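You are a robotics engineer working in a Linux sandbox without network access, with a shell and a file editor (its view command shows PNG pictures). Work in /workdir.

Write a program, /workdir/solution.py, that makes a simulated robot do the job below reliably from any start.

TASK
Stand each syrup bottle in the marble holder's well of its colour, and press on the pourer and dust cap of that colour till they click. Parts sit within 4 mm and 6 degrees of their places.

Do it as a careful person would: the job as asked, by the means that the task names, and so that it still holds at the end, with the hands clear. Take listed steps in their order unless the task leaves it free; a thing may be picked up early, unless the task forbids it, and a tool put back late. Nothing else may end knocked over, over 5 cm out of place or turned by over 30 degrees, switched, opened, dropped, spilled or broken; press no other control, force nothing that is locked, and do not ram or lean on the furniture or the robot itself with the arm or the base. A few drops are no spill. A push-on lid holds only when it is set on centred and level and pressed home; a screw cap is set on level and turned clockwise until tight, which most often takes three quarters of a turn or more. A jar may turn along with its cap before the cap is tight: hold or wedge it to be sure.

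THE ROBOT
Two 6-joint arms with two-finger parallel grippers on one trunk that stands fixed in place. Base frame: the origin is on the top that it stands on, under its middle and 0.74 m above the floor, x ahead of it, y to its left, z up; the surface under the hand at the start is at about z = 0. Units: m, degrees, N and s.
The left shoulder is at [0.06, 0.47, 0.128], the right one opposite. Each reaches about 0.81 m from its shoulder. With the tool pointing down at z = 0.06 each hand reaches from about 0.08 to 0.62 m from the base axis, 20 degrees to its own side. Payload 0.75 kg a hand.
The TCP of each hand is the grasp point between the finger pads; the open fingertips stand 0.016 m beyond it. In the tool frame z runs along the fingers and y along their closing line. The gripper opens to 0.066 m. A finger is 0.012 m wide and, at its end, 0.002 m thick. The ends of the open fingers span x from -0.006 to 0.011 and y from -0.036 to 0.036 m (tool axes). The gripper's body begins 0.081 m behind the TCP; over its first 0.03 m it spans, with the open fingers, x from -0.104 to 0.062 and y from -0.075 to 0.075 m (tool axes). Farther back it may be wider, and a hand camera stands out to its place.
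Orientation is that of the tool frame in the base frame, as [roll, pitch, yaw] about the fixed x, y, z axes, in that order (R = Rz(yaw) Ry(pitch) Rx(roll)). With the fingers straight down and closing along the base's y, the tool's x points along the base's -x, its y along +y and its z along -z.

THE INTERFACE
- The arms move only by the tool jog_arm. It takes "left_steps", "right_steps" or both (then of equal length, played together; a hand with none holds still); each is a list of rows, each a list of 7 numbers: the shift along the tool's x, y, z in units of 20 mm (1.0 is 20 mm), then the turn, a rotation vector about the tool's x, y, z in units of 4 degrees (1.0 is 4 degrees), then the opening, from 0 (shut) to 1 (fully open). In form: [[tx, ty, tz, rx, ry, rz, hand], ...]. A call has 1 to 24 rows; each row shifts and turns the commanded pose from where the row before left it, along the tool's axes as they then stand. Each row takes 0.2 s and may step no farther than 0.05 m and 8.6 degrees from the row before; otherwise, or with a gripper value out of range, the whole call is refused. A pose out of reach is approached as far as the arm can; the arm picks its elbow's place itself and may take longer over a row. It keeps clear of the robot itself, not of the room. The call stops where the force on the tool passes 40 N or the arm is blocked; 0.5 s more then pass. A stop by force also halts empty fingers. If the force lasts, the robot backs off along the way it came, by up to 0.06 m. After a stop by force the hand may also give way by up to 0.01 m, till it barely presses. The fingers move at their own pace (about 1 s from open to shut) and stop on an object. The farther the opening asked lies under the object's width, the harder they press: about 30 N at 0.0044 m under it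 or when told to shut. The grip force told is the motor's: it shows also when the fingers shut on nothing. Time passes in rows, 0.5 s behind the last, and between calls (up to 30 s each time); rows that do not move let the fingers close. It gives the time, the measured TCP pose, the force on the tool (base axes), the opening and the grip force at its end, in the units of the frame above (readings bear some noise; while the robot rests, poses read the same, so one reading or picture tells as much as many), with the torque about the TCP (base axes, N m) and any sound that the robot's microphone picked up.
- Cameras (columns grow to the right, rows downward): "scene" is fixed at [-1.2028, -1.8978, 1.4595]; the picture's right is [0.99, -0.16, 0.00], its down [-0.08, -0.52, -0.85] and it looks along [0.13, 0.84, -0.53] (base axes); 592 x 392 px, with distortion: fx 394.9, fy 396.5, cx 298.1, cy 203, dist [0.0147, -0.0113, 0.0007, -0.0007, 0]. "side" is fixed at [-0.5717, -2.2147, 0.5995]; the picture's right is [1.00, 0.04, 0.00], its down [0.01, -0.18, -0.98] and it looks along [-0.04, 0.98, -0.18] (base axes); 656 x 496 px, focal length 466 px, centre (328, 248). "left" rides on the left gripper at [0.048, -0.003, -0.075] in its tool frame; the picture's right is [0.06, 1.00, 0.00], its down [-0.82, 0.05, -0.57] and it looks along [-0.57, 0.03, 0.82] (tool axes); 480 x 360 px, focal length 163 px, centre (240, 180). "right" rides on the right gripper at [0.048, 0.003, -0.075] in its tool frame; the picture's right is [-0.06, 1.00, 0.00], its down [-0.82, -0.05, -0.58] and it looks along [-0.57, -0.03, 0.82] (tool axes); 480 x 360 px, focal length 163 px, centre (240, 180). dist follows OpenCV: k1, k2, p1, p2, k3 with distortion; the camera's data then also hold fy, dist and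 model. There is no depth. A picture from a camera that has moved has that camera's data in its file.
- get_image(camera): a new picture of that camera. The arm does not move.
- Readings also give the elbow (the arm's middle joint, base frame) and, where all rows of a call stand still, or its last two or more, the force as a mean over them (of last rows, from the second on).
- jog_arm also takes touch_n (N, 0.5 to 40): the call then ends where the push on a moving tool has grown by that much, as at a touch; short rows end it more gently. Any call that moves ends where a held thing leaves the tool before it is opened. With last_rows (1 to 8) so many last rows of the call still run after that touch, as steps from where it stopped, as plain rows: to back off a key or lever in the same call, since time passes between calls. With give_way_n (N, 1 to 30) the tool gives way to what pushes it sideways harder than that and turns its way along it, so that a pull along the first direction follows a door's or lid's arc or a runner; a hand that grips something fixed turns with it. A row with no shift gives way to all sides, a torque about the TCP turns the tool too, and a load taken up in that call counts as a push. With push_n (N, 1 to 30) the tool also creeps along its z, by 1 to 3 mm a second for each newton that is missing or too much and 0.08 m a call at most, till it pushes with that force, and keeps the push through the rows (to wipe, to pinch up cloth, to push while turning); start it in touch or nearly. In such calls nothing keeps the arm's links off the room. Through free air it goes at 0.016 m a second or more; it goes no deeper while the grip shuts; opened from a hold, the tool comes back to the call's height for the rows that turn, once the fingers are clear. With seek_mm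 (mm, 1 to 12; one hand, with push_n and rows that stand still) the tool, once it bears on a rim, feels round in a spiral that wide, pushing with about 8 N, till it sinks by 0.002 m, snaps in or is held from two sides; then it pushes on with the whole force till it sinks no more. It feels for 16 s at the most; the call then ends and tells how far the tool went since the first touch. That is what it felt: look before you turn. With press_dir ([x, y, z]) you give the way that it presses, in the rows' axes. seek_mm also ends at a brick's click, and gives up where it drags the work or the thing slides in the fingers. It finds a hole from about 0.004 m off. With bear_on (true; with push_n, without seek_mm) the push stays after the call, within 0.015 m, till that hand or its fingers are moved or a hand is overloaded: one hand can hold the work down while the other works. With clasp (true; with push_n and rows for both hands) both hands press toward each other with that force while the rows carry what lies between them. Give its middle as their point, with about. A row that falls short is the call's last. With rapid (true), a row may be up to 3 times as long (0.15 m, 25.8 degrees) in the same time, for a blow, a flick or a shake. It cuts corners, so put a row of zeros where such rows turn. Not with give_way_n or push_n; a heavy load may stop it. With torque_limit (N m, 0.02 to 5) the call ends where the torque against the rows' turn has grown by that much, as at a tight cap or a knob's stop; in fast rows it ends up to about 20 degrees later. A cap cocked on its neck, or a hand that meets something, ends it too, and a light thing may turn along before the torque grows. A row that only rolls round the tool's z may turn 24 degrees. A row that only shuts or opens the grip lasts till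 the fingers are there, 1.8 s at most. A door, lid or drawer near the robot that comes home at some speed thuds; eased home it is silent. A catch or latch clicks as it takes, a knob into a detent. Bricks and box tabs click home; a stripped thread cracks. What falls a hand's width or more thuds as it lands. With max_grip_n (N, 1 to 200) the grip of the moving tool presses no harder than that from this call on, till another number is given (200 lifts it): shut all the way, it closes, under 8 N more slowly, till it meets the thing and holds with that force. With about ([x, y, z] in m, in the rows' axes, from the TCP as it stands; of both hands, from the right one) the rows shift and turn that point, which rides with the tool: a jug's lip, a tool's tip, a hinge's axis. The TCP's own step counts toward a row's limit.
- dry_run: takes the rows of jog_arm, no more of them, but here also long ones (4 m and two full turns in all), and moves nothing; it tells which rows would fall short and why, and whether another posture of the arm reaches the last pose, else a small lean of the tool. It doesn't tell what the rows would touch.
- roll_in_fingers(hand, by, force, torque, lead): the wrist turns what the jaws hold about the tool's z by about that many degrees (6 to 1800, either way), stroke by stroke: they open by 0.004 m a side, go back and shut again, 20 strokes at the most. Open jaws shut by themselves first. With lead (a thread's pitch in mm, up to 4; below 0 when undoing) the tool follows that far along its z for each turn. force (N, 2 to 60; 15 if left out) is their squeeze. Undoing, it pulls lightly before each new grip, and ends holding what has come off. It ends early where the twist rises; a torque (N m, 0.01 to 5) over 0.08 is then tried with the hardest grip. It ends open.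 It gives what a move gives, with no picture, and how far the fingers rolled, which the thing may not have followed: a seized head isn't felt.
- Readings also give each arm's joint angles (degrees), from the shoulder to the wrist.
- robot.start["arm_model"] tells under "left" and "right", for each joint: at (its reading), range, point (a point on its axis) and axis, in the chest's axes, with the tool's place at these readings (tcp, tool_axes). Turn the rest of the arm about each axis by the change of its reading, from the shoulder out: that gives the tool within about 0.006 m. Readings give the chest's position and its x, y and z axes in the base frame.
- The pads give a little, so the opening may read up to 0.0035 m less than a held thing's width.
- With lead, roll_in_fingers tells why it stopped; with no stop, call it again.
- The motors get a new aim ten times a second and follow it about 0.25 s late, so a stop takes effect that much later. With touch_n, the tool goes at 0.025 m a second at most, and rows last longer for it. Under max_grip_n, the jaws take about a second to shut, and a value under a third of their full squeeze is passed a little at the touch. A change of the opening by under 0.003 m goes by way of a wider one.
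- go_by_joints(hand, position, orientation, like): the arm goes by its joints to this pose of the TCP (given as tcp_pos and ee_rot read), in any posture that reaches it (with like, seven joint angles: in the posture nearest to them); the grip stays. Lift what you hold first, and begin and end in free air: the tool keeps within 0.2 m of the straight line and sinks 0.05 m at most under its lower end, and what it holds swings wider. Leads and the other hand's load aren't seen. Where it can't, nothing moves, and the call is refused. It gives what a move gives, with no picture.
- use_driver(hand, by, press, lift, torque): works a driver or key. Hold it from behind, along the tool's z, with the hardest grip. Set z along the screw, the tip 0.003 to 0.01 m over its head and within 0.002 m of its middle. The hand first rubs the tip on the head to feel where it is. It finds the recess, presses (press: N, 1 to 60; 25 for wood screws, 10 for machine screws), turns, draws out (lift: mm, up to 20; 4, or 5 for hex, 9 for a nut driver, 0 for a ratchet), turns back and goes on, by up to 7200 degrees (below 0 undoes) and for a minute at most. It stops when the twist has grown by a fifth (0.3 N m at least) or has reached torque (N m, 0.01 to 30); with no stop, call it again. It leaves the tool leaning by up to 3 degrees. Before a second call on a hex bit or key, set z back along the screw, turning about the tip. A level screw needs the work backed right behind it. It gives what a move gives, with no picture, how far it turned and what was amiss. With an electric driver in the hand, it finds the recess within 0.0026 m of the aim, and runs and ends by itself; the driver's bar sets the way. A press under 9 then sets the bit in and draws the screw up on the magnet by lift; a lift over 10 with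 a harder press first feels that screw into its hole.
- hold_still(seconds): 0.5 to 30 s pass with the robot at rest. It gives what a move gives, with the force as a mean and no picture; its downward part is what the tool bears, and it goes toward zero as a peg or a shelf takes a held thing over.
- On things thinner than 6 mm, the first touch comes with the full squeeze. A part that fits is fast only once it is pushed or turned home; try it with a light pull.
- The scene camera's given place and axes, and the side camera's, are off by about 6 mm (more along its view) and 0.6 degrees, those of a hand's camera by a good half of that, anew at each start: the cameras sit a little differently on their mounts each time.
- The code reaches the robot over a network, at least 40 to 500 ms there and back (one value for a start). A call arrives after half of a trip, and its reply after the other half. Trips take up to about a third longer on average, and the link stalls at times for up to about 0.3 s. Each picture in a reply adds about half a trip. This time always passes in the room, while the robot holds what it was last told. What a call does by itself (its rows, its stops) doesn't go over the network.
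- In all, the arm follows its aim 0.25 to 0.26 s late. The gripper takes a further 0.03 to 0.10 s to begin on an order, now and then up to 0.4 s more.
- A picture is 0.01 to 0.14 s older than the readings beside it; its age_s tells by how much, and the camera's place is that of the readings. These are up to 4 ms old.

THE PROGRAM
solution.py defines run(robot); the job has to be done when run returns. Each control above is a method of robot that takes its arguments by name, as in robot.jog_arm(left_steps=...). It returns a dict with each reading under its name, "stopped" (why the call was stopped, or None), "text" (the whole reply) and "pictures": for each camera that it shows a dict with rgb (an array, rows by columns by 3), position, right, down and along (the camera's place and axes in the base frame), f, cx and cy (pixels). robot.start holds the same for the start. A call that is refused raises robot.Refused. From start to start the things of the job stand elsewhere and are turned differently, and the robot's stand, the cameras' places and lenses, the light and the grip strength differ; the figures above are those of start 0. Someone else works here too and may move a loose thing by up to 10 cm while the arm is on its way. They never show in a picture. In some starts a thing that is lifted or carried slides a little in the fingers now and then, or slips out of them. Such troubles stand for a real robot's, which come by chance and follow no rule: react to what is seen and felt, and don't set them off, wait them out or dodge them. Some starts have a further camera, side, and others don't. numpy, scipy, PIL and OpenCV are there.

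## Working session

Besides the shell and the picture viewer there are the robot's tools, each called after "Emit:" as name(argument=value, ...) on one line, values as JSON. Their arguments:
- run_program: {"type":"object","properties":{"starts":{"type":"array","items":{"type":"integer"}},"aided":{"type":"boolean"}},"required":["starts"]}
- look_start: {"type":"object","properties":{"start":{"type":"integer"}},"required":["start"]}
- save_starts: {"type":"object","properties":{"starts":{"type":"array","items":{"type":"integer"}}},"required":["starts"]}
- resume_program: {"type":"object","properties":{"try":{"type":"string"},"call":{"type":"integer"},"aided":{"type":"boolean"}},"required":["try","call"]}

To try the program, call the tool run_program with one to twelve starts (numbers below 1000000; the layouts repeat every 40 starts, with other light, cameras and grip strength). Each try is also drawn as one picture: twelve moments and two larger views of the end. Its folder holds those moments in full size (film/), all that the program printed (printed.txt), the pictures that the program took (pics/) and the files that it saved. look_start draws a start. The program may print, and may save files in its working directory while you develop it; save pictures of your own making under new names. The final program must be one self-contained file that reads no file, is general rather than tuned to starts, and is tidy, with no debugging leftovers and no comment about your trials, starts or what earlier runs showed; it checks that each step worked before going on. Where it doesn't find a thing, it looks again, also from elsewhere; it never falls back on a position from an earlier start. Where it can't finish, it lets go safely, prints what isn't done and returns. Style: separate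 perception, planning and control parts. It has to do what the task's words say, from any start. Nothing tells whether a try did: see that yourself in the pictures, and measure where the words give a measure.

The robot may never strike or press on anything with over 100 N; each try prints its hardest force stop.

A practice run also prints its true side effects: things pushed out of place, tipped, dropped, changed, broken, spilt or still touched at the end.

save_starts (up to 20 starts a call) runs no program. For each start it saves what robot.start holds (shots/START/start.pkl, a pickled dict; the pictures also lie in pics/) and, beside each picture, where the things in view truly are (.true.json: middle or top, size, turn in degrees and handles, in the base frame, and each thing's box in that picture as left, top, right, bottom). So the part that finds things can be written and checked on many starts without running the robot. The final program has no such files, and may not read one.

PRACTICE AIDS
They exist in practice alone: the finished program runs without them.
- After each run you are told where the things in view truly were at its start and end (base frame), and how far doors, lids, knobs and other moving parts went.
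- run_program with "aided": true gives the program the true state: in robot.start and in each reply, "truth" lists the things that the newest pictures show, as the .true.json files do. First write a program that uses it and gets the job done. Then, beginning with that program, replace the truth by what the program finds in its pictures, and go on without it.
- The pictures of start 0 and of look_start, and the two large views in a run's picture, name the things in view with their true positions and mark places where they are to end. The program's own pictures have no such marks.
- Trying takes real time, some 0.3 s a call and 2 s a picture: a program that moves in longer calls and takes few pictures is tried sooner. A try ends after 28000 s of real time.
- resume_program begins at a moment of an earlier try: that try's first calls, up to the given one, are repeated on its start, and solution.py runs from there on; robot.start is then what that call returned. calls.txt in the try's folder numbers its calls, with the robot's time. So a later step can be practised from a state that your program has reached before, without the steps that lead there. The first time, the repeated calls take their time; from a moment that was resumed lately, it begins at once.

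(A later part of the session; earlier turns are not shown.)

```bash
cd /workdir && cat src/g_job.py
```

```text
# ======================================================================================
# THE JOB
# ======================================================================================

# Postures that together show the whole table: see Planner.overlook.
SURVEY = ((5, 0.36, 0.28), (-30, 0.22, 0.28, -5), (40, 0.22, 0.28, -5), (105, 0.2, 0.28, -5),
          (70, 0.38, 0.28, 0, 20), (52, 0.47, 0.26, 10, -25), (28, 0.40, 0.28, 5, 10))
ATTEMPTS = 10  # how often a part is taken up at most
SEARCHES = 3   # how often in a row it is looked for in vain
SHUT = 0.0015  # fingers that are nearer together than this hold nothing


class Job:
    def __init__(self, robot):
        self.rig, self.scene = Rig(robot.start), Scene()
        self.arms = {side: Arm(robot, self.rig, side) for side in SIDES}
        self.planner = Planner(self.scene, self.rig)
        self.target = None  # the tool pose that the present step goes down to

    # ---- getting about ----

    def travel(self, arm, goal):
        """Take an arm to a posture by a clear route, with the other arm at rest."""
        self.rest(self.arms[other_side(arm.side)])
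        self.steer(arm, goal)

    def rest(self, arm):
        if abs(arm.q - self.planner.rest[arm.side]).max() > 5 * DEG:
            self.steer(arm, self.planner.rest[arm.side])

    def steer(self, arm, goal):
        reach = self.planner.reach(arm.side, max(arm.width, arm.opening), arm.held)
        legs = reach.route(arm.q, goal)
        if legs is None:
            legs = reach.detour(arm.q, goal)
        if legs is None:
            raise Mishap(f"the {arm.side} arm has no clear way")
        for leg in legs:
            arm.follow(leg)

    # ---- finding things ----

    def tour(self, arm, postures):
        """Pictures from those of the postures that the arm gets to."""
        pictures = []

        def visit(posture):
            self.travel(arm, posture)
            if arm.opening < FULL_OPENING:
                arm.set_fingers(FULL_OPENING)
            pictures.append(arm.look())

        for posture in postures:
            self.attempt(arm, visit, posture)
        return pictures

    def look_at(self, target, count, heights=(0.2, 0.27)):
        """Pictures of a spot from several sides, taken by the nearer arm."""
        side = min(SIDES, key=lambda side: norm(self.rig.arms[side].shoulder - target))
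        return self.tour(self.arms[side], self.planner.viewpoints(side, target, count, heights=heights))

    def first_look(self):
        """Pictures of the whole table, taken from high enough to need no route."""
        pictures = []

        def swing(arm, posture, look=False):
            arm.follow(np.linspace(arm.q, posture, 9))
            if look:
                pictures.append(arm.look())

        for arm in self.arms.values():
            self.attempt(arm, swing, arm, self.planner.rest[arm.side])
        for arm in self.arms.values():
            for view in SURVEY:
                self.attempt(arm, swing, arm, self.planner.overlook(arm.side, *view), True)
            self.attempt(arm, swing, arm, self.planner.rest[arm.side])
        return pictures

    def learn_holder(self, pictures, anew=True):
        """Take the holder's pose from the pictures that show it, and calibrate the arms on it."""
        fits = [(picture, fit) for picture in pictures if (fit := sight_holder(picture, self.scene.holder_mask))]
        if not fits:
            return
        at = max((fit for _, fit in fits), key=lambda fit: fit.matched).pose
        if anew or norm((at - self.rig.holder)[:2, 3]) > 0.03:
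            self.rig.place_holder(at)
        for picture, fit in fits:
            self.rig.add(picture, fit)
        self.rig.solve()
        self.scene.place_holder(self.rig.holder)

    def get_bearings(self):
        """Calibrate both arms on their fingers and on the holder, and find everything."""
        pictures = self.first_look()
        for side in SIDES:
            fingers = Picture.brightest([picture for picture in pictures if picture.side == side])
            if fit := sight_fingers(fingers):
                self.rig.add(fingers, fit, of_holder=False)
        self.rig.solve()
        self.learn_holder(pictures)
        self.scene.map_table(pictures)
        if self.scene.holder is None:
            pictures += self.survey(thorough=True)
            self.learn_holder(pictures)
        if self.scene.holder is None:
            raise Mishap("the holder is not to be seen")
        for arm in self.arms.values():
            seen = [picture.joints for picture in pictures if picture.side == arm.side][-3:]
            more = self.tour(arm, self.planner.viewpoints(arm.side, carry(self.scene.holder, UP * HOLDER_SIZE[2]), 6, seen))
            self.learn_holder(more, anew=False)
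            pictures += more
        self.scene.map_table(pictures)
        self.scene.find(self.scene.parts, pictures)

    def survey(self, thorough=False):
        """Pictures of the whole table; if thorough, also from new places."""
        pictures = []
        for side, way in zip(SIDES, (1, -1)):
            pictures += self.tour(self.arms[side], [self.planner.overlook(side, *view) for view in SURVEY])
            for x, y in ((0.15, 0.05), (0.4, 0.05), (0.45, 0.35), (0.35, 0.6), (0.22, 0.3)) if thorough else ():
                pictures += self.look_at(np.array([x, way * y, 0]), 2, (0.24, 0.3))
        return pictures

    def look_round(self, thorough=False):
        """Look over the whole table again and find what is missing or has moved."""
        pictures = self.survey(thorough)
        self.learn_holder(pictures)
        self.scene.map_table(pictures)
        self.scene.find([part for part in self.scene.parts
                         if not part.done and not self.scene.confirms(part, pictures)], pictures)

    def search(self, part):
        """Look for a part: first round the spot where it was last, then all over the table."""
        if part.last is not None and not part.searches:
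            self.scene.find([part], self.look_at(part.last * [1, 1, 0], 3, (0.22, 0.28)))
        if part.pose is None:
            self.look_round(thorough=part.searches > 0)
        part.searches = part.searches + 1 if part.pose is None else 0

    def inspect(self, parts, pictures):
        """Check that parts are home; one that shows up somewhere else instead is to be done again."""
        doubtful = [part for part in parts if not self.scene.shows_home(part, pictures)]
        if doubtful:
            pictures = self.look_at(doubtful[0].pose[:3, 3], 3, (0.24, 0.3))
            doubtful = [part for part in doubtful if not self.scene.shows_home(part, pictures)]
        if doubtful:
            pictures += self.survey()
            self.learn_holder(pictures)
            homes = [part.pose for part in doubtful]
            self.scene.find(doubtful, pictures)
            for part, home in zip(doubtful, homes):
                if part.pose is None:
                    print(f"The {part} went home but cannot be made out there.")
                if part.pose is None or norm((part.pose - home)[:2, 3]) < 0.03:
                    part.shape, part.pose = part.shape.whole, home
                else:
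                    part.done = False

    # ---- taking a part ----

    def approach(self, arm, move):
        """Bring the open fingers round a part, looking at it on the way down."""
        part, pictures = move.part, []
        grip, planned = inverse(move.grasp) @ part.pose, part.pose
        self.target = move.grasp
        self.travel(arm, self.rig.joints(arm.side, lookout(move.grasp)))
        arm.set_fingers(move.opening)
        for _ in range(4):
            pictures.insert(0, arm.look())
            part.pose = self.scene.recognise(part, pictures[0])
            if part.pose is None or norm((part.pose - planned)[:3, 3]) > 0.025 or part.pose[:3, 2] @ planned[:3, 2] < 0.94:
                self.target = None
                raise Mishap(f"the {part} is not as it was last seen")
            if len(pictures) > 1:
                fit = self.scene.measure(part, [pictures[0], pictures[-1]], part.pose, 0.004, 0.002)
                part.pose = fit.pose if fit.quality > 0.55 else part.pose
            part.pose = part.shape.at_rest(part.pose)
            grasp = aligned(move.grasp, grip, part.pose)
            if len(pictures) > 1 and norm((arm.tool - grasp)[:2, 3]) < 0.0015 or len(pictures) == 4:
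                break
            arm.settle(shifted(grasp, HOVER * UP), 0.001)
        if arm.lower(grasp, 6.0) > 0.004:
            raise Mishap(f"the fingers do not get down to the {part}")

    def take(self, arm, move):
        part = move.part
        self.approach(arm, move)
        arm.set_fingers(0)
        if abs(arm.width - part.shape.width) > 0.003:
            arm.let_go(move.opening)
            raise Mishap(f"the fingers did not shut on the {part} as they should")
        grip = inverse(arm.tool) @ part.pose
        arm.grip = sight_gripped(arm.look(), part, shifted(grip, -carry(grip, UP * part.shape.hold) * [0, 1, 0]))
        if part.shape is SUNK_CAP:
            part.shape, arm.grip = CAP, arm.grip @ pose(-HOLE_DEPTH * UP)
        arm.part, part.pose = part, None
        for _ in range(2):  # a second lift tells whether a part that is not seen to come along is slipping out
            arm.rise(0.025)
            if self.watch(arm)[1]:
                break

    def watch(self, arm):
        """Check the part in the fingers in a new picture. Gives the picture, and whether it shows the part."""
        if arm.width < SHUT:
            raise Mishap(f"the {arm.part} has left the fingers")
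        picture = arm.look()
        grip = follow_held(picture, arm.part, arm.grip)
        arm.grip = arm.grip if grip is None else grip
        picture.held = arm.held
        return picture, grip is not None

    # ---- putting it in its place ----

    def sight_home(self, part, pictures):
        """Where the pictures, newest first, show a part's place to be."""
        base = part.base
        if base is None:
            fit = self.scene.measure_holder(pictures)
            place = well_middle(part.colour) - UP * WELL_DEPTH
            if fit.quality > 0.5:
                return shifted(fit.pose, fit.pose[:3, :3] @ place)
        else:
            fit = self.scene.measure(base, pictures, base.pose, 0.003, 0.0015, (4, 3, 2, 1.5))
            if fit.quality > 0.45:
                return pose(carry(fit.pose, UP * base.shape.height) + UP * (part.shape.seat - base.shape.height))
        self.learn_holder(pictures[:1])
        raise Mishap(f"the {base or 'holder'} is not where it was")

    def carry_to(self, arm, goal):
        """Bring the held part to the lookout over a goal or its home. Gives the tool's pose for setting it there."""
        tools, costs = self.planner.settings(arm.side, arm.part, inverse(rolled(arm.grip, [0, 1, 0]))[None], goal)
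        if not np.isfinite(costs[0]):
            raise Mishap(f"the {arm.part} cannot be set there as it is held")
        self.target = tools[0]
        self.travel(arm, self.rig.joints(arm.side, lookout(tools[0])))
        return tools[0]

    def line_up(self, arm, tool, place, hover, tolerance):
        """Steady the held part over the pose that `place` gives for new pictures. Gives the tool's pose down there."""
        pictures = [self.watch(arm)[0]]
        for _ in range(5):
            goal = place(pictures[:1] + pictures[1:][-1:])
            tool, at = aligned(tool, arm.grip, goal), arm.tool @ arm.grip
            if len(pictures) > 1 and norm((at - goal)[:2, 3]) < tolerance and norm((at - goal)[:3, 2]) < 2 * DEG:
                break
            arm.settle(shifted(tool, hover * UP))
            pictures.insert(0, self.watch(arm)[0])
        return aligned(tool, arm.grip, goal)

    def release(self, arm, at):
        """Let go of the held part, which rests at a pose. Gives a picture of it."""
        part = arm.part
        part.pose, part.last = at, at[:3, 3]
        arm.let_go(part.shape.width + FINGER_ROOM)
        arm.rise(0.06)
        return arm.look()

    def set_down(self, arm, goal):
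        """Put the held part on the table."""
        part = arm.part
        tool = self.line_up(arm, self.carry_to(arm, goal), lambda pictures: goal, 0.02, 0.003)
        arm.lower(shifted(tool, -0.008 * UP), 3.0)
        part.pose = self.scene.recognise(part, self.release(arm, goal))

    def insert(self, arm, tool):
        """Push the held part home. Gives whether it went all the way in and, if it is to click, clicked."""
        shape = arm.part.shape
        arm.sounds.clear()
        left = arm.lower(tool, 4.0)
        if left > shape.travel - 0.004:
            left = arm.bear(tool, 6.0)
        for force in () if left > shape.travel - 0.004 else (4, 8, 12) if shape is BOTTLE else (6, 10, 14, 18, 22, 26):
            if arm.clicked or left < -0.006:
                break
            left = arm.bear(tool, force)
            if shape is BOTTLE and left < 0.004:
                break
        return abs(left) < 0.006 and arm.width > SHUT if shape is BOTTLE else arm.clicked

    def put_home(self, arm):
        part = arm.part
        tool = self.carry_to(arm, None)
        ahead, aside = 0.0018 * unit(tool[:3, :2].T * [1, 1, 0])  # a camera is least sure of what lies ahead
        for offset in (0 * ahead, ahead, -ahead, 0 * ahead, aside, -aside):
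            tool = self.line_up(arm, tool, lambda pictures: shifted(self.sight_home(part, pictures), offset),
                                part.shape.travel + 0.012, 0.001)
            if self.insert(arm, tool):
                part.done = True
                return self.inspect([part], [self.release(arm, self.scene.home(part))])
            print(f"The {part} did not go in; lining it up again.")
            arm.rise(0.07)
        raise Mishap(f"the {part} does not go in")

    # ---- the whole ----

    def attempt(self, arm, step, *arguments):
        """Take one step. After a mishap, note what was tried and get the hand clear."""
        self.target = None
        try:
            return step(*arguments)
        except Mishap as mishap:
            print(f"Trying another way: {mishap}.")
        if self.target is not None:
            self.planner.failures.append((arm.side, self.target))
        for _ in range(3):
            try:
                if not arm.part and arm.opening == 0 and arm.width > SHUT:
                    arm.let_go(arm.width + FINGER_ROOM)
                if arm.tool[2, 3] < 0.24:
                    arm.rise(0.06)
                elif arm.part:
                    arm.set_fingers(0)
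                break
            except Mishap as mishap:
                print(f"While drawing back, {mishap}.")
        if arm.part and arm.width < SHUT:
            arm.part.last, arm.part = arm.tool[:3, 3], None

    def put_aside(self, arm):
        """Put the held part on any free spot."""
        part = arm.part
        for spot in self.planner.spots(part, part.last, arm.side, arm.side):
            for goal in [spot] + [part.shape.about(spot[:3, 3] + UP * part.shape.radius, attitude)
                                  for attitude in level_axis(np.arange(4) * np.pi / 2) if lies(arm.tool @ arm.grip)]:
                if arm.part:
                    self.attempt(arm, self.set_down, arm, goal)
        if arm.part:
            arm.lower(shifted(arm.tool, -arm.tool[2, 3] * UP), 3.0)
            self.release(arm, arm.tool @ arm.grip)

    def carry_out(self, move):
        arm, part = self.arms[move.side], move.part
        part.attempts, part.last = part.attempts + 1, part.pose[:3, 3]
        self.attempt(arm, self.take, arm, move)
        for _ in range(2):
            if arm.part and move.goal is None:
                self.attempt(arm, self.put_home, arm)
            elif arm.part:
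                self.attempt(arm, self.set_down, arm, move.goal)
        if arm.part:
            self.put_aside(arm)
            self.look_round()

    def next_move(self):
        """The easiest move among the parts whose turn it is, or None."""
        for shape in SHAPES:
            due = [part for part in self.scene.parts if part.shape.whole is shape and not part.done
                   and (part.base is None or part.base.done) and part.attempts < ATTEMPTS]
            for part in due:
                while part.pose is None and part.searches < SEARCHES:
                    self.search(part)
            moves = [move for part in due if part.pose is not None and (move := self.planner.plan(part))]
            if moves:
                return min(moves, key=lambda move: move.cost)
        return None

    def work(self):
        """Move parts till all are home and an inspection bears that out, or till nothing more can be done."""
        for _ in range(3):
            while move := self.next_move():
                self.carry_out(move)
            done = [part for part in self.scene.parts if part.done]
            uppermost = [part for part in done if all(other.base is not part for other in done)]
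            self.inspect(uppermost, self.look_at(carry(self.scene.holder, 0.1 * UP), 3, (0.25, 0.3)))
            if all(part.done for part in self.scene.parts):
                return
            self.look_round()

    def finish(self):
        """Leave both hands empty and clear, and tell how far the job got."""
        for arm in self.arms.values():
            if arm.part:
                self.attempt(arm, self.put_aside, arm)
            for _ in range(2):
                self.attempt(arm, self.rest, arm)
        left = [str(part) for part in self.scene.parts if not part.done]
        print(f"Not done: {', '.join(left)}." if left else "All parts are in their places.")


def run(robot):
    job = Job(robot)
    try:
        job.get_bearings()
        job.work()
    except Mishap as mishap:
        print(f"Giving up: {mishap}.")
    finally:
        job.finish()
```

```bash
cd /workdir && cat src/f_control.py src/d_scene.py
```

```text
# ======================================================================================
# CONTROL: bringing a soft arm with friction in its joints to where it is wanted
# ======================================================================================

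FRICTION = np.array([0.28, 0.6, 0.64, 0.25, 0.23, 0.46]) * DEG  # how far each joint trails its aim
ARM_WEIGHTS = (5.7, 5.7, 1.0)                                   # newtons at the elbow, the wrist and the tool
EASE_IN = (1, 0.7, 0.45, 0.27, 0.15, 0.07, 0.02, 0)             # the share of the way left, row by row


class Mishap(Exception):
    """A step did not go as planned."""


class Arm:
    """One arm. `q` holds its joint readings and `aim` the joint angles that it was last told."""

    def __init__(self, robot, rig, side):
        self.robot, self.rig, self.side, self.model = robot, rig, side, rig.arms[side]
        self.part = self.grip = None     # the part in the fingers and its pose in the tool frame
        self.opening = FULL_OPENING      # as asked for
        self.way = np.zeros(6)           # which way each joint last turned
        self.trim = np.zeros(6)          # what the model of sag and friction leaves out just here
        self.sounds = []
        self.read(robot.start)
        self.aim = None

    def read(self, reply):
        attitude = Rotation.from_euler("xyz", reply[f"{self.side}_ee_rot"], degrees=True).as_matrix()
        self.q = self.model.joints(pose(reply[f"{self.side}_tcp_pos"], attitude))
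        self.angles, self.width = reply[f"{self.side}_joint angles"], reply[f"{self.side}_grip_width"]
        if reply.get("heard"):
            self.sounds.append(str(reply["heard"]))

    @property
    def tool(self):
        return self.rig.tool(self.side, self.q)

    @property
    def held(self):
        return self.part and (self.part.shape, self.grip)

    @property
    def clicked(self):
        return any("snap" in sound or "click" in sound for sound in self.sounds)

    def look(self):
        picture = self.rig.picture(self.side, self.robot.get_image(camera=self.side)["pictures"][self.side], self.width)
        picture.held = self.held
        return picture

    def aims(self, q, force=0.0):
        """What to tell the joints so that they come to q while the tool bears down with a force."""
        elbow, wrist, tool = lever(self.model, q)
        load = self.part.shape.weight if self.part else 0.0
        torque = ARM_WEIGHTS[0] * elbow + ARM_WEIGHTS[1] * wrist + (ARM_WEIGHTS[2] + load - force) * tool
        return q + COMPLIANCE * torque + self.way * FRICTION + self.trim

    def take_up(self):
        """If the aim is not known, tell the arm to stay where it is, so that it is known again."""
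        if self.aim is not None:
            return
        self.way, self.trim = np.zeros(6), np.zeros(6)
        self.aim = self.aims(self.q)
        tool = self.model.tool(self.aim)
        try:
            self.read(self.robot.go_by_joints(
                hand=self.side, position=tool[:3, 3].tolist(), like=list(self.angles),
                orientation=Rotation.from_matrix(tool[:3, :3]).as_euler("xyz", degrees=True).tolist()))
        except self.robot.Refused:
            self.aim = self.q

    def send(self, aims):
        """Play one row for each aim."""
        tools = self.model.tool(np.vstack([self.aim, aims]))
        steps = [inverse(a) @ b for a, b in zip(tools, tools[1:])]
        rows = [[*(step[:3, 3] / 0.02).tolist(), *(rotation_vector(step[:3, :3]) / (4 * DEG)).tolist(),
                 self.opening / FULL_OPENING] for step in steps]
        for first in range(0, len(rows), 24):
            try:
                reply = self.robot.jog_arm(**{f"{self.side}_steps": rows[first:first + 24]})
            except self.robot.Refused as refusal:
                self.aim = None
                raise Mishap(f"a move of the {self.side} arm was refused ({refusal})") from refusal
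            self.read(reply)
            if reply["stopped"]:
                self.aim = self.q if "now the measured one" in reply["stopped"] else None
                raise Mishap(f"the {self.side} arm {reply['stopped']}")
            if "out of reach" in reply["text"]:
                self.aim = None
                raise Mishap(f"the {self.side} arm cannot reach that far")
        self.aim = aims[-1]

    def paced(self, aims, stride):
        """Evenly spaced aims along a path from the present aim, eased at both ends."""
        aims = np.vstack([self.aim, aims])
        if np.isnan(aims).any():
            raise Mishap(f"the {self.side} arm cannot reach that far")
        if len(aims) < 9:
            aims = np.vstack([np.linspace(a, b, 9)[:-1] for a, b in zip(aims, aims[1:])] + [aims[-1]])
        tools = self.model.tool(aims)
        steps = np.array([difference(b, a) for a, b in zip(tools, tools[1:])])
        effort = np.max([norm(steps[:, :3]) / stride, norm(steps[:, 3:]) / (7 * DEG),
                         abs(np.diff(aims, axis=0)).max(axis=1) / (6 * DEG)], axis=0)
        effort = np.r_[0, np.cumsum(effort + 1e-9)]
        pace = np.r_[0.5, np.ones(max(0, int(np.ceil(effort[-1] - 1)))), 0.5]
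        marks = np.cumsum(pace) / pace.sum() * effort[-1]
        return np.array([np.interp(marks, effort, joint) for joint in aims.T]).T

    def follow(self, leg):
        """Go along a path of joint readings through free air."""
        self.take_up()
        turned = leg[-1] - leg[max(0, len(leg) - 4)]
        self.way, self.trim = np.clip(turned / (0.2 * DEG), -1, 1), np.zeros(6)
        self.send(self.paced(self.aims(leg[1:]), 0.02 if self.part else 0.035))
        miss = difference(self.model.tool(self.q), self.model.tool(leg[-1]))
        if norm(miss[:3]) > 0.025 or norm(miss[3:]) > 7 * DEG:
            self.aim = None
            raise Mishap(f"the {self.side} arm fell short")

    def glide(self, tool, force=0.0, stride=0.008):
        """Go on to a nearby pose, keeping the trim."""
        self.take_up()
        goal = self.rig.joints(self.side, tool)
        if self.model.slack(goal) < -8 * DEG:
            raise Mishap(f"the {self.side} arm cannot reach that far")
        if not force:
            turned = self.rig.joints(self.side, shifted(tool, 0.03 * UP * np.sign(tool[2, 3] - self.tool[2, 3]))) - goal
            self.way = np.where(abs(turned) > 0.1 * DEG, np.sign(turned), self.way)
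        here = pose(np.r_[tool[:2, 3], self.tool[2, 3]], tool[:3, :3])
        path = self.rig.joints(self.side, shifted(here, np.outer([0.25, 0.5, 0.75, 1], (tool - here)[:3, 3])))
        aims = self.paced(self.aims(path, force), stride)
        self.send(np.vstack([aims, aims[-1]]))

    def settle(self, tool, tolerance=0.0007):
        """Come to rest at a pose from above, each joint turning the way that it will turn farther down.

        Friction then holds every joint back by the same amount each time, which the trim makes up for.
        """
        goal = self.rig.joints(self.side, tool)
        onward = self.rig.joints(self.side, shifted(tool, -0.025 * UP)) - goal
        if not self.model.slack(goal) > -8 * DEG or np.isnan(onward).any():
            raise Mishap(f"the {self.side} arm cannot reach that far")
        self.take_up()
        self.way = np.where(abs(onward) > 0.1 * DEG, np.sign(onward), 1.0)
        back = -self.way * np.maximum(abs(onward), 2 * FRICTION + 0.5 * DEG)
        for gain in (1.0, 0.6, 0.5, 0.4, 0.4, 0.4):
            aim = self.aims(goal)
            self.send(np.vstack([self.paced([aim + back], 0.02), aim + np.outer(EASE_IN, back)]))
            miss = difference(self.tool, tool)
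            if norm(miss[:2]) < tolerance and abs(miss[2]) < 0.003 and norm(miss[3:]) < 0.5 * DEG:
                return
            self.trim = self.trim + gain * np.clip(goal - self.q, -2 * DEG, 2 * DEG)
        if norm(miss[:2]) > 0.004 or abs(miss[2]) > 0.008:
            raise Mishap(f"the {self.side} arm does not come to its place")

    def lower(self, tool, force):
        """Go straight down toward a pose without pressing much harder than a force. Gives the height left."""
        give = 0.003 + force * (COMPLIANCE * lever(self.model, self.q)[2] ** 2).sum()
        left = self.tool[2, 3] - tool[2, 3]
        while True:
            self.glide(shifted(tool, UP * max(0.0, left - give)), stride=0.004)
            before, left = left, self.tool[2, 3] - tool[2, 3]
            if before < give or left > before - 0.3 * give:
                break
        if 0.002 < left < 0.6 * give:  # friction alone may hold it up by so much
            self.glide(shifted(tool, -left * UP), stride=0.004)
        return self.tool[2, 3] - tool[2, 3]

    def bear(self, tool, force):
        """Bear straight down, over a pose, on whatever stops the tool. Gives the height left."""
        goal = self.rig.joints(self.side, shifted(tool, UP * (self.tool[2, 3] - tool[2, 3])))
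        aims = self.paced([self.aims(goal, force)], 0.006)
        self.send(np.vstack([aims, aims[-1]]))
        return self.tool[2, 3] - tool[2, 3]

    def set_fingers(self, opening):
        self.take_up()
        self.opening = float(np.clip(opening, 0, FULL_OPENING))
        self.send([self.aim])

    def let_go(self, opening):
        """Take the load off the fingers, then open them."""
        if self.aim is not None:
            self.part, self.way = None, np.zeros(6)
            self.send(self.paced([self.aims(self.q)], 0.01))
        self.part = None
        self.set_fingers(opening)

    def rise(self, height):
        """Go straight up, as far as the arm can."""
        tools = shifted(self.tool, np.linspace(0, height, 13)[:, None] * UP)
        slack = self.model.slack(self.rig.joints(self.side, tools))
        steps = np.cumprod(slack > max(min(slack[0], 0) - 1 * DEG, -8 * DEG)).sum()
        if steps > 1:
            self.glide(tools[steps - 1], stride=0.012)


# ---- the scene: where the holder, the furniture and the parts are ----

def box_distance(points, at, size):
    """Signed distances from a box that stands on the z = 0 of its pose."""
    beyond = abs(carry(inverse(at), points) - UP * size[2] / 2) - np.asarray(size) / 2
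    return norm(np.maximum(beyond, 0)) + np.minimum(beyond.max(axis=-1), 0)


class TableMap:
    """What the pictures show at each spot of the table."""

    CELL, LOW, HIGH = 0.005, np.array([-0.2, -0.8]), np.array([0.85, 0.8])

    def __init__(self, pictures):
        x, y = np.meshgrid(*(np.arange(a, b, self.CELL) for a, b in zip(self.LOW, self.HIGH)), indexing="ij")
        self.spots = np.dstack([x, y, 0 * x])
        self.floor, self.raised = (self.shares(pictures, height) for height in (0, STAND_SIZE[2]))

    def shares(self, pictures, height):
        """The share of the views in which each spot at this height shows as wood, white or dark."""
        views = []
        for picture in pictures:
            camera = picture.camera
            seen = carry(inverse(camera), self.spots + UP * height)
            pixels = picture.pixels(seen)
            clear = picture.sample(cv2.dilate(picture.hand(), np.ones((9, 9))), pixels, outside=1) == 0
            clear &= (seen[..., 2] > 0.02) & (norm(seen) < 2.5 * camera[2, 3])
            views.append(np.where(clear, picture.sample(picture.classes, pixels), 255))
        count = np.maximum((np.array(views) != 255).sum(axis=0), 1)
        return {name: (np.array(views) == CLASS[name]).sum(axis=0) / count for name in ("wood", "white", "dark")}

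    def bare(self, margin):
        """The spots with nothing but table round them."""
        wood = (self.floor["wood"] > 0.4).astype(np.uint8)
        return self.spots[cv2.distanceTransform(wood, cv2.DIST_L2, 3) * self.CELL > margin]

    def rectangle(self, evidence, size, headings, open_back=False):
        """The pose at which a rectangle best covers the evidence while its border avoids it."""
        reach = int(norm(size[:2]) / 2 / self.CELL) + 6
        offsets = self.CELL * np.dstack(np.meshgrid(*[np.arange(-reach, reach + 1)] * 2, indexing="ij"))
        best = (0.35, None)
        for heading in headings:
            local = offsets @ turn(2, heading)[:2, :2]
            beyond = (abs(local) - size[:2] / 2).max(axis=-1)
            kernel = np.clip(-beyond / self.CELL * 2, -1, 1) * (beyond < 0.015) * np.where(beyond > -0.015, 1, 0.4)
            kernel *= local[..., 1] < 0 if open_back else 1
            score = cv2.filter2D(evidence.astype(np.float32), -1, kernel / abs(kernel).sum(),
                                 borderType=cv2.BORDER_CONSTANT)
            if score.max() > best[0]:
                best = (score.max(), pose(self.spots.reshape(-1, 3)[score.argmax()], turn(2, heading)))
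        return best[1]

    def stand(self):
        wood = np.maximum(self.floor["wood"], self.raised["wood"])
        evidence = np.clip(self.raised["dark"] - 3 * wood - 2 * self.raised["white"], -1, 1)
        return self.rectangle(evidence, STAND_SIZE, np.arange(0, 180, 2) * DEG)

    def leaflet(self):
        evidence = np.clip(np.minimum(2 * self.floor["white"], 1) - 3 * self.floor["wood"], -1, 1)
        return self.rectangle(evidence, LEAFLET_SIZE, np.arange(-130, -50, 1.5) * DEG, open_back=True)


@dataclass
class Candidate:
    shape: Shape
    pose: np.ndarray
    score: float
    pictures: list  # those that show it best

    def meets(self, other):
        return norm((carry(self.pose, self.shape.heart) - carry(other.pose, other.shape.heart))[:2]) < 0.025


class Scene:
    def __init__(self):
        self.holder = self.stand = self.leaflet = self.table = None
        self.parts = []
        for colour in COLOURS:
            base = None
            for shape in SHAPES:
                base = Part(shape, colour, base)
                self.parts.append(base)

    def map_table(self, pictures):
        self.table = TableMap(pictures)
        stand, leaflet = self.table.stand(), self.table.leaflet()
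        self.stand = self.stand if stand is None else stand
        self.leaflet = self.leaflet if leaflet is None else leaflet

    def place_holder(self, at):
        """Give the holder a new pose; the parts that are home go along."""
        self.holder = at
        for part in self.parts:
            if part.done:
                part.pose = self.home(part)

    def home(self, part):
        """The pose in which a part is to end."""
        if part.base is None:
            return pose(carry(self.holder, well_middle(part.colour)) - UP * WELL_DEPTH)
        return pose(part.base.pose[:3, 3] + UP * part.shape.seat)

    def blocks(self):
        """The poses and sizes of the things that parts may stand on."""
        return [(at, size) for at, size in ((self.holder, HOLDER_SIZE), (self.stand, STAND_SIZE)) if at is not None]

    def placed(self, but=()):
        return [part for part in self.parts if part.pose is not None and part not in but]

    def holder_mask(self, picture, holder):
        """A mask of what hides the holder if it stands at a pose."""
        mask = picture.hand()
        for part in self.placed():
            if part.pose[2, 3] + part.shape.height > HOLDER_SIZE[2] + 0.005:
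                picture.paint_shape(mask, part.shape, holder @ inverse(self.holder) @ part.pose if part.done else part.pose)
        return mask

    def view(self, picture, point, but=()):
        """A picture with its camera's pose and a mask of what may hide a point from it."""
        camera, mask = picture.camera, picture.hand()
        eye = camera[:3, 3]
        for part in self.placed(but):
            if norm(carry(part.pose, UP * part.shape.height / 2) - eye) < norm(point - eye):
                picture.paint_shape(mask, part.shape, part.pose)
        for at, size in self.blocks():
            if box_distance(np.linspace(eye, point, 60), at, size).min() < -0.003:
                picture.paint(mask, carry(inverse(camera) @ at, corners(size)))
        return picture, camera, mask

    def colour_view(self, picture, part):
        """A picture with its camera's pose and a mask of what else may show the part's colour."""
        camera, mask = picture.camera, picture.hand()
        for other in self.placed(but=[part]):
            if other.colour == part.colour:
                picture.paint_shape(mask, other.shape, other.pose)
        x, y = np.diag([LABEL_SIZE[0] + 0.004, LABEL_SIZE[1] + 0.012, 0])[:2] / 2
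        label = label_middle(part.colour) + np.array([x + y, x - y, y - x, -x - y])
        picture.paint(mask, carry(inverse(camera) @ self.holder, np.vstack([label, label[1::2] * [1, 1, 0]])))
        if self.leaflet is not None:
            u, v = np.meshgrid(np.linspace(-0.5, 0.5, 9), np.linspace(0.03, 1, 9))
            face = np.dstack([u * LEAFLET_SIZE[0], v * LEAFLET_SETBACK - LEAFLET_SIZE[1] / 2, v * LEAFLET_SIZE[2]])
            picture.paint(mask, carry(inverse(camera) @ self.leaflet, face.reshape(-1, 3)))
        return picture, camera, cv2.dilate(mask, np.ones((3, 3)))

    def supports(self, spot, play=0.012):
        """The heights at which a thing may rest at a spot."""
        heights = [0.0]
        for at, size in self.blocks():
            beyond = (abs(carry(inverse(at), spot)[:2]) - size[:2] / 2).max()
            if beyond < play:
                heights = [size[2]] + (heights if beyond > -play else [])
        return heights

    def guesses(self, part, views):
        """The poses of a part that the patches of its colour suggest, the likeliest first."""
        shape, found = part.shape, []
        upright, lying = [np.eye(3)], list(level_axis(np.arange(0, 360, 36) * DEG))
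        patches = [(view, pixels) for view in views for pixels in view[0].blobs(part.colour, 10, view[2])]
        for (view, pixels), height, attitudes in itertools.product(
                sorted(patches, key=lambda p: -len(p[1])), (0.0, STAND_SIZE[2], HOLDER_SIZE[2]), (upright, lying)):
            picture, camera, _ = view
            heart = picture.on_plane(pixels.mean(axis=0), height + (shape.radius if attitudes is lying else shape.heart[2]))
            area = len(pixels) * (carry(inverse(camera), heart)[2] / picture.focal) ** 2
            known = any(score > 0.55 and norm(heart - spot) < 0.004 and kind is attitudes for score, _, spot, kind in found)
            if (not known and height in self.supports(heart) and 0.7 < area / shape.radius ** 2 < 16
                    and (heart[:2] > TableMap.LOW).all() and (heart[:2] < TableMap.HIGH).all()):
                poses = [shape.about(heart, attitude) for attitude in attitudes]
                found.append(max(((likeness(*view, part, at)[0], at, heart, attitudes) for at in poses), key=lambda g: g[0]))
        return [at for score, at, _, _ in sorted(found, key=lambda g: -g[0])[:16] if score > 0.3]

    def candidates(self, part, pictures):
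        """The ways in which the pictures agree that a part may rest, the likeliest first."""
        views, found = [self.colour_view(picture, part) for picture in pictures], []
        for guise in [part] + ([replace(part, shape=SUNK_CAP)] if part.shape is CAP and part.attempts else []):
            for at in self.guesses(guise, views):
                if guise is part or not lies(at) and abs(at[2, 3] - STAND_SIZE[2]) < 0.001:
                    scores, weights = np.array([likeness(*view, guise, at) for view in views]).T
                    best = [pictures[i] for i in np.argsort(-scores * weights)[:3] if weights[i] > 0]
                    found.append(Candidate(guise.shape, at, weights @ (scores - 0.35) * (0.85 if lies(at) else 1), best))
        return sorted((c for c in found if c.score > 0.12), key=lambda c: -c.score)

    def refine(self, part, candidates):
        """Give a part the shape and pose of that candidate for one spot which its edges bear out best."""
        fits = [self.measure(replace(part, shape=c.shape), c.pictures, c.pose, upward=0.002, reaches=(3, 2, 1.5))
                for c in candidates]
        best, fit = max(zip(candidates, fits), key=lambda pair: pair[0].score * max(pair[1].quality, 0.3))
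        part.shape, part.pose = best.shape, fit.pose if fit.quality > 0.45 else best.pose

    def measure(self, part, pictures, guess, sideways=0.008, upward=0.003, reaches=(6, 4, 3, 2, 1.5)):
        """Fit a resting part to its edges in the pictures.

        A first picture leaves the distance open, so with several the fit begins all along its ray.
        """
        guess = part.shape.at_rest(guess)
        spread = np.r_[sideways, sideways, upward, np.array([0.7, 0.7, 20] if lies(guess) else [0.02] * 3) * DEG]
        heart = carry(guess, part.shape.heart)
        views = [self.view(picture, heart, but=[part]) for picture in pictures]
        start = guess
        if len(views) > 1:
            ray = unit(heart - views[0][1][:3, 3])
            start = max((fit_outline(views, outline_of(part), guess, spread, (4, 2), shifted(guess, ray * step))
                         for step in np.arange(-4, 5) * upward), key=lambda fit: fit.matched).pose
            reaches = (2, 1.5)
        return fit_outline(views, outline_of(part), guess, spread, reaches, start)

    def measure_holder(self, pictures):
        views = [(picture, picture.camera, self.holder_mask(picture, self.holder)) for picture in pictures]
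        return fit_outline(views, lambda eye: HOLDER_OUTLINE, self.holder, [0.004] * 3 + [0.7 * DEG] * 3, (4, 3, 2, 1.5))

    def shows_home(self, part, pictures, doubt=0):
        """Whether the nearest of the pictures show a part in its place, with `doubt` edge points to spare."""
        if part.base is not None and part.base.pose is None:
            return False
        home = self.home(part)
        nearest = sorted(pictures, key=lambda picture: norm((picture.camera - home)[:3, 3]))[:4]
        fits = [self.measure(part, [picture], home, 0.003, 0.002) for picture in nearest]
        matched = sum(fit.matched for fit in fits if norm((fit.pose - home)[:3, 3]) < 0.008)
        return matched - doubt > max(15, 0.45 * sum(fit.expected for fit in fits))

    def confirms(self, part, pictures):
        """Whether the pictures leave no doubt that a part is where it was last seen."""
        if part.pose is None:
            return False
        scores, weights = np.array([likeness(*self.colour_view(p, part), part, part.pose) for p in pictures]).T
        return weights @ (scores - 0.35) >= 0

    def recognise(self, part, picture):
        """The pose of a part in a near picture: about where it was last seen, or else anywhere; or None."""
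        shape, view = part.shape, self.colour_view(picture, part)
        heart = carry(part.pose, shape.heart)
        spots = [heart] + [picture.on_plane(pixels.mean(axis=0), heart[2]) for pixels in picture.blobs(part.colour, 10, view[2])]

        def rated(guesses):
            guesses += [shape.about(carry(at, shape.heart), turn(2, np.pi) @ at[:3, :3]) for at in guesses if lies(at)]
            for fit in (self.measure(part, [picture], at) for at in guesses):
                score, weight = likeness(*view, part, fit.pose, 0.001)
                if fit.matched > 12 and (weight < 0.5 and norm(carry(fit.pose, shape.heart) - heart) < 0.008
                                         or score > (0.15 if shape is BOTTLE else 0.5)):
                    yield fit.matched / (fit.expected + 10), fit.pose

        found = list(rated([shifted(part.pose, spot - heart) for spot in spots if norm(spot - heart) < 0.02]))
        if all(quality < 0.64 for quality, _ in found):
            found += [(quality - 0.08, at) for quality, at in rated(self.guesses(part, [view]))]
        return max([(0.47, None)] + found, key=lambda rating: rating[0])[1]

    def find(self, parts, pictures):
        """Give poses to as many of the parts as the pictures show, each patch to one part only."""
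        def worth(choice):
            chosen = [c for c in choice if c]
            clash = any(a.meets(b) for a, b in itertools.combinations(chosen, 2))
            return -1 if clash else sum(np.sqrt(c.score) for c in chosen)

        for part in parts:
            part.shape, part.pose = part.shape.whole, None
        for part in parts:
            if (part.base is None or part.base.done) and self.shows_home(part, pictures, doubt=12):
                part.pose = self.home(part)
        for colour in COLOURS:
            rivals = [part for part in parts if part.colour == colour and part.pose is None]
            options = [self.candidates(part, pictures) for part in rivals]
            choices = max(itertools.product(*(candidates + [None] for candidates in options)), key=worth)
            for part, candidates, choice in zip(rivals, options, choices):
                if choice:
                    self.refine(part, [c for c in candidates if c.meets(choice) and c.score <= choice.score][:3])
```

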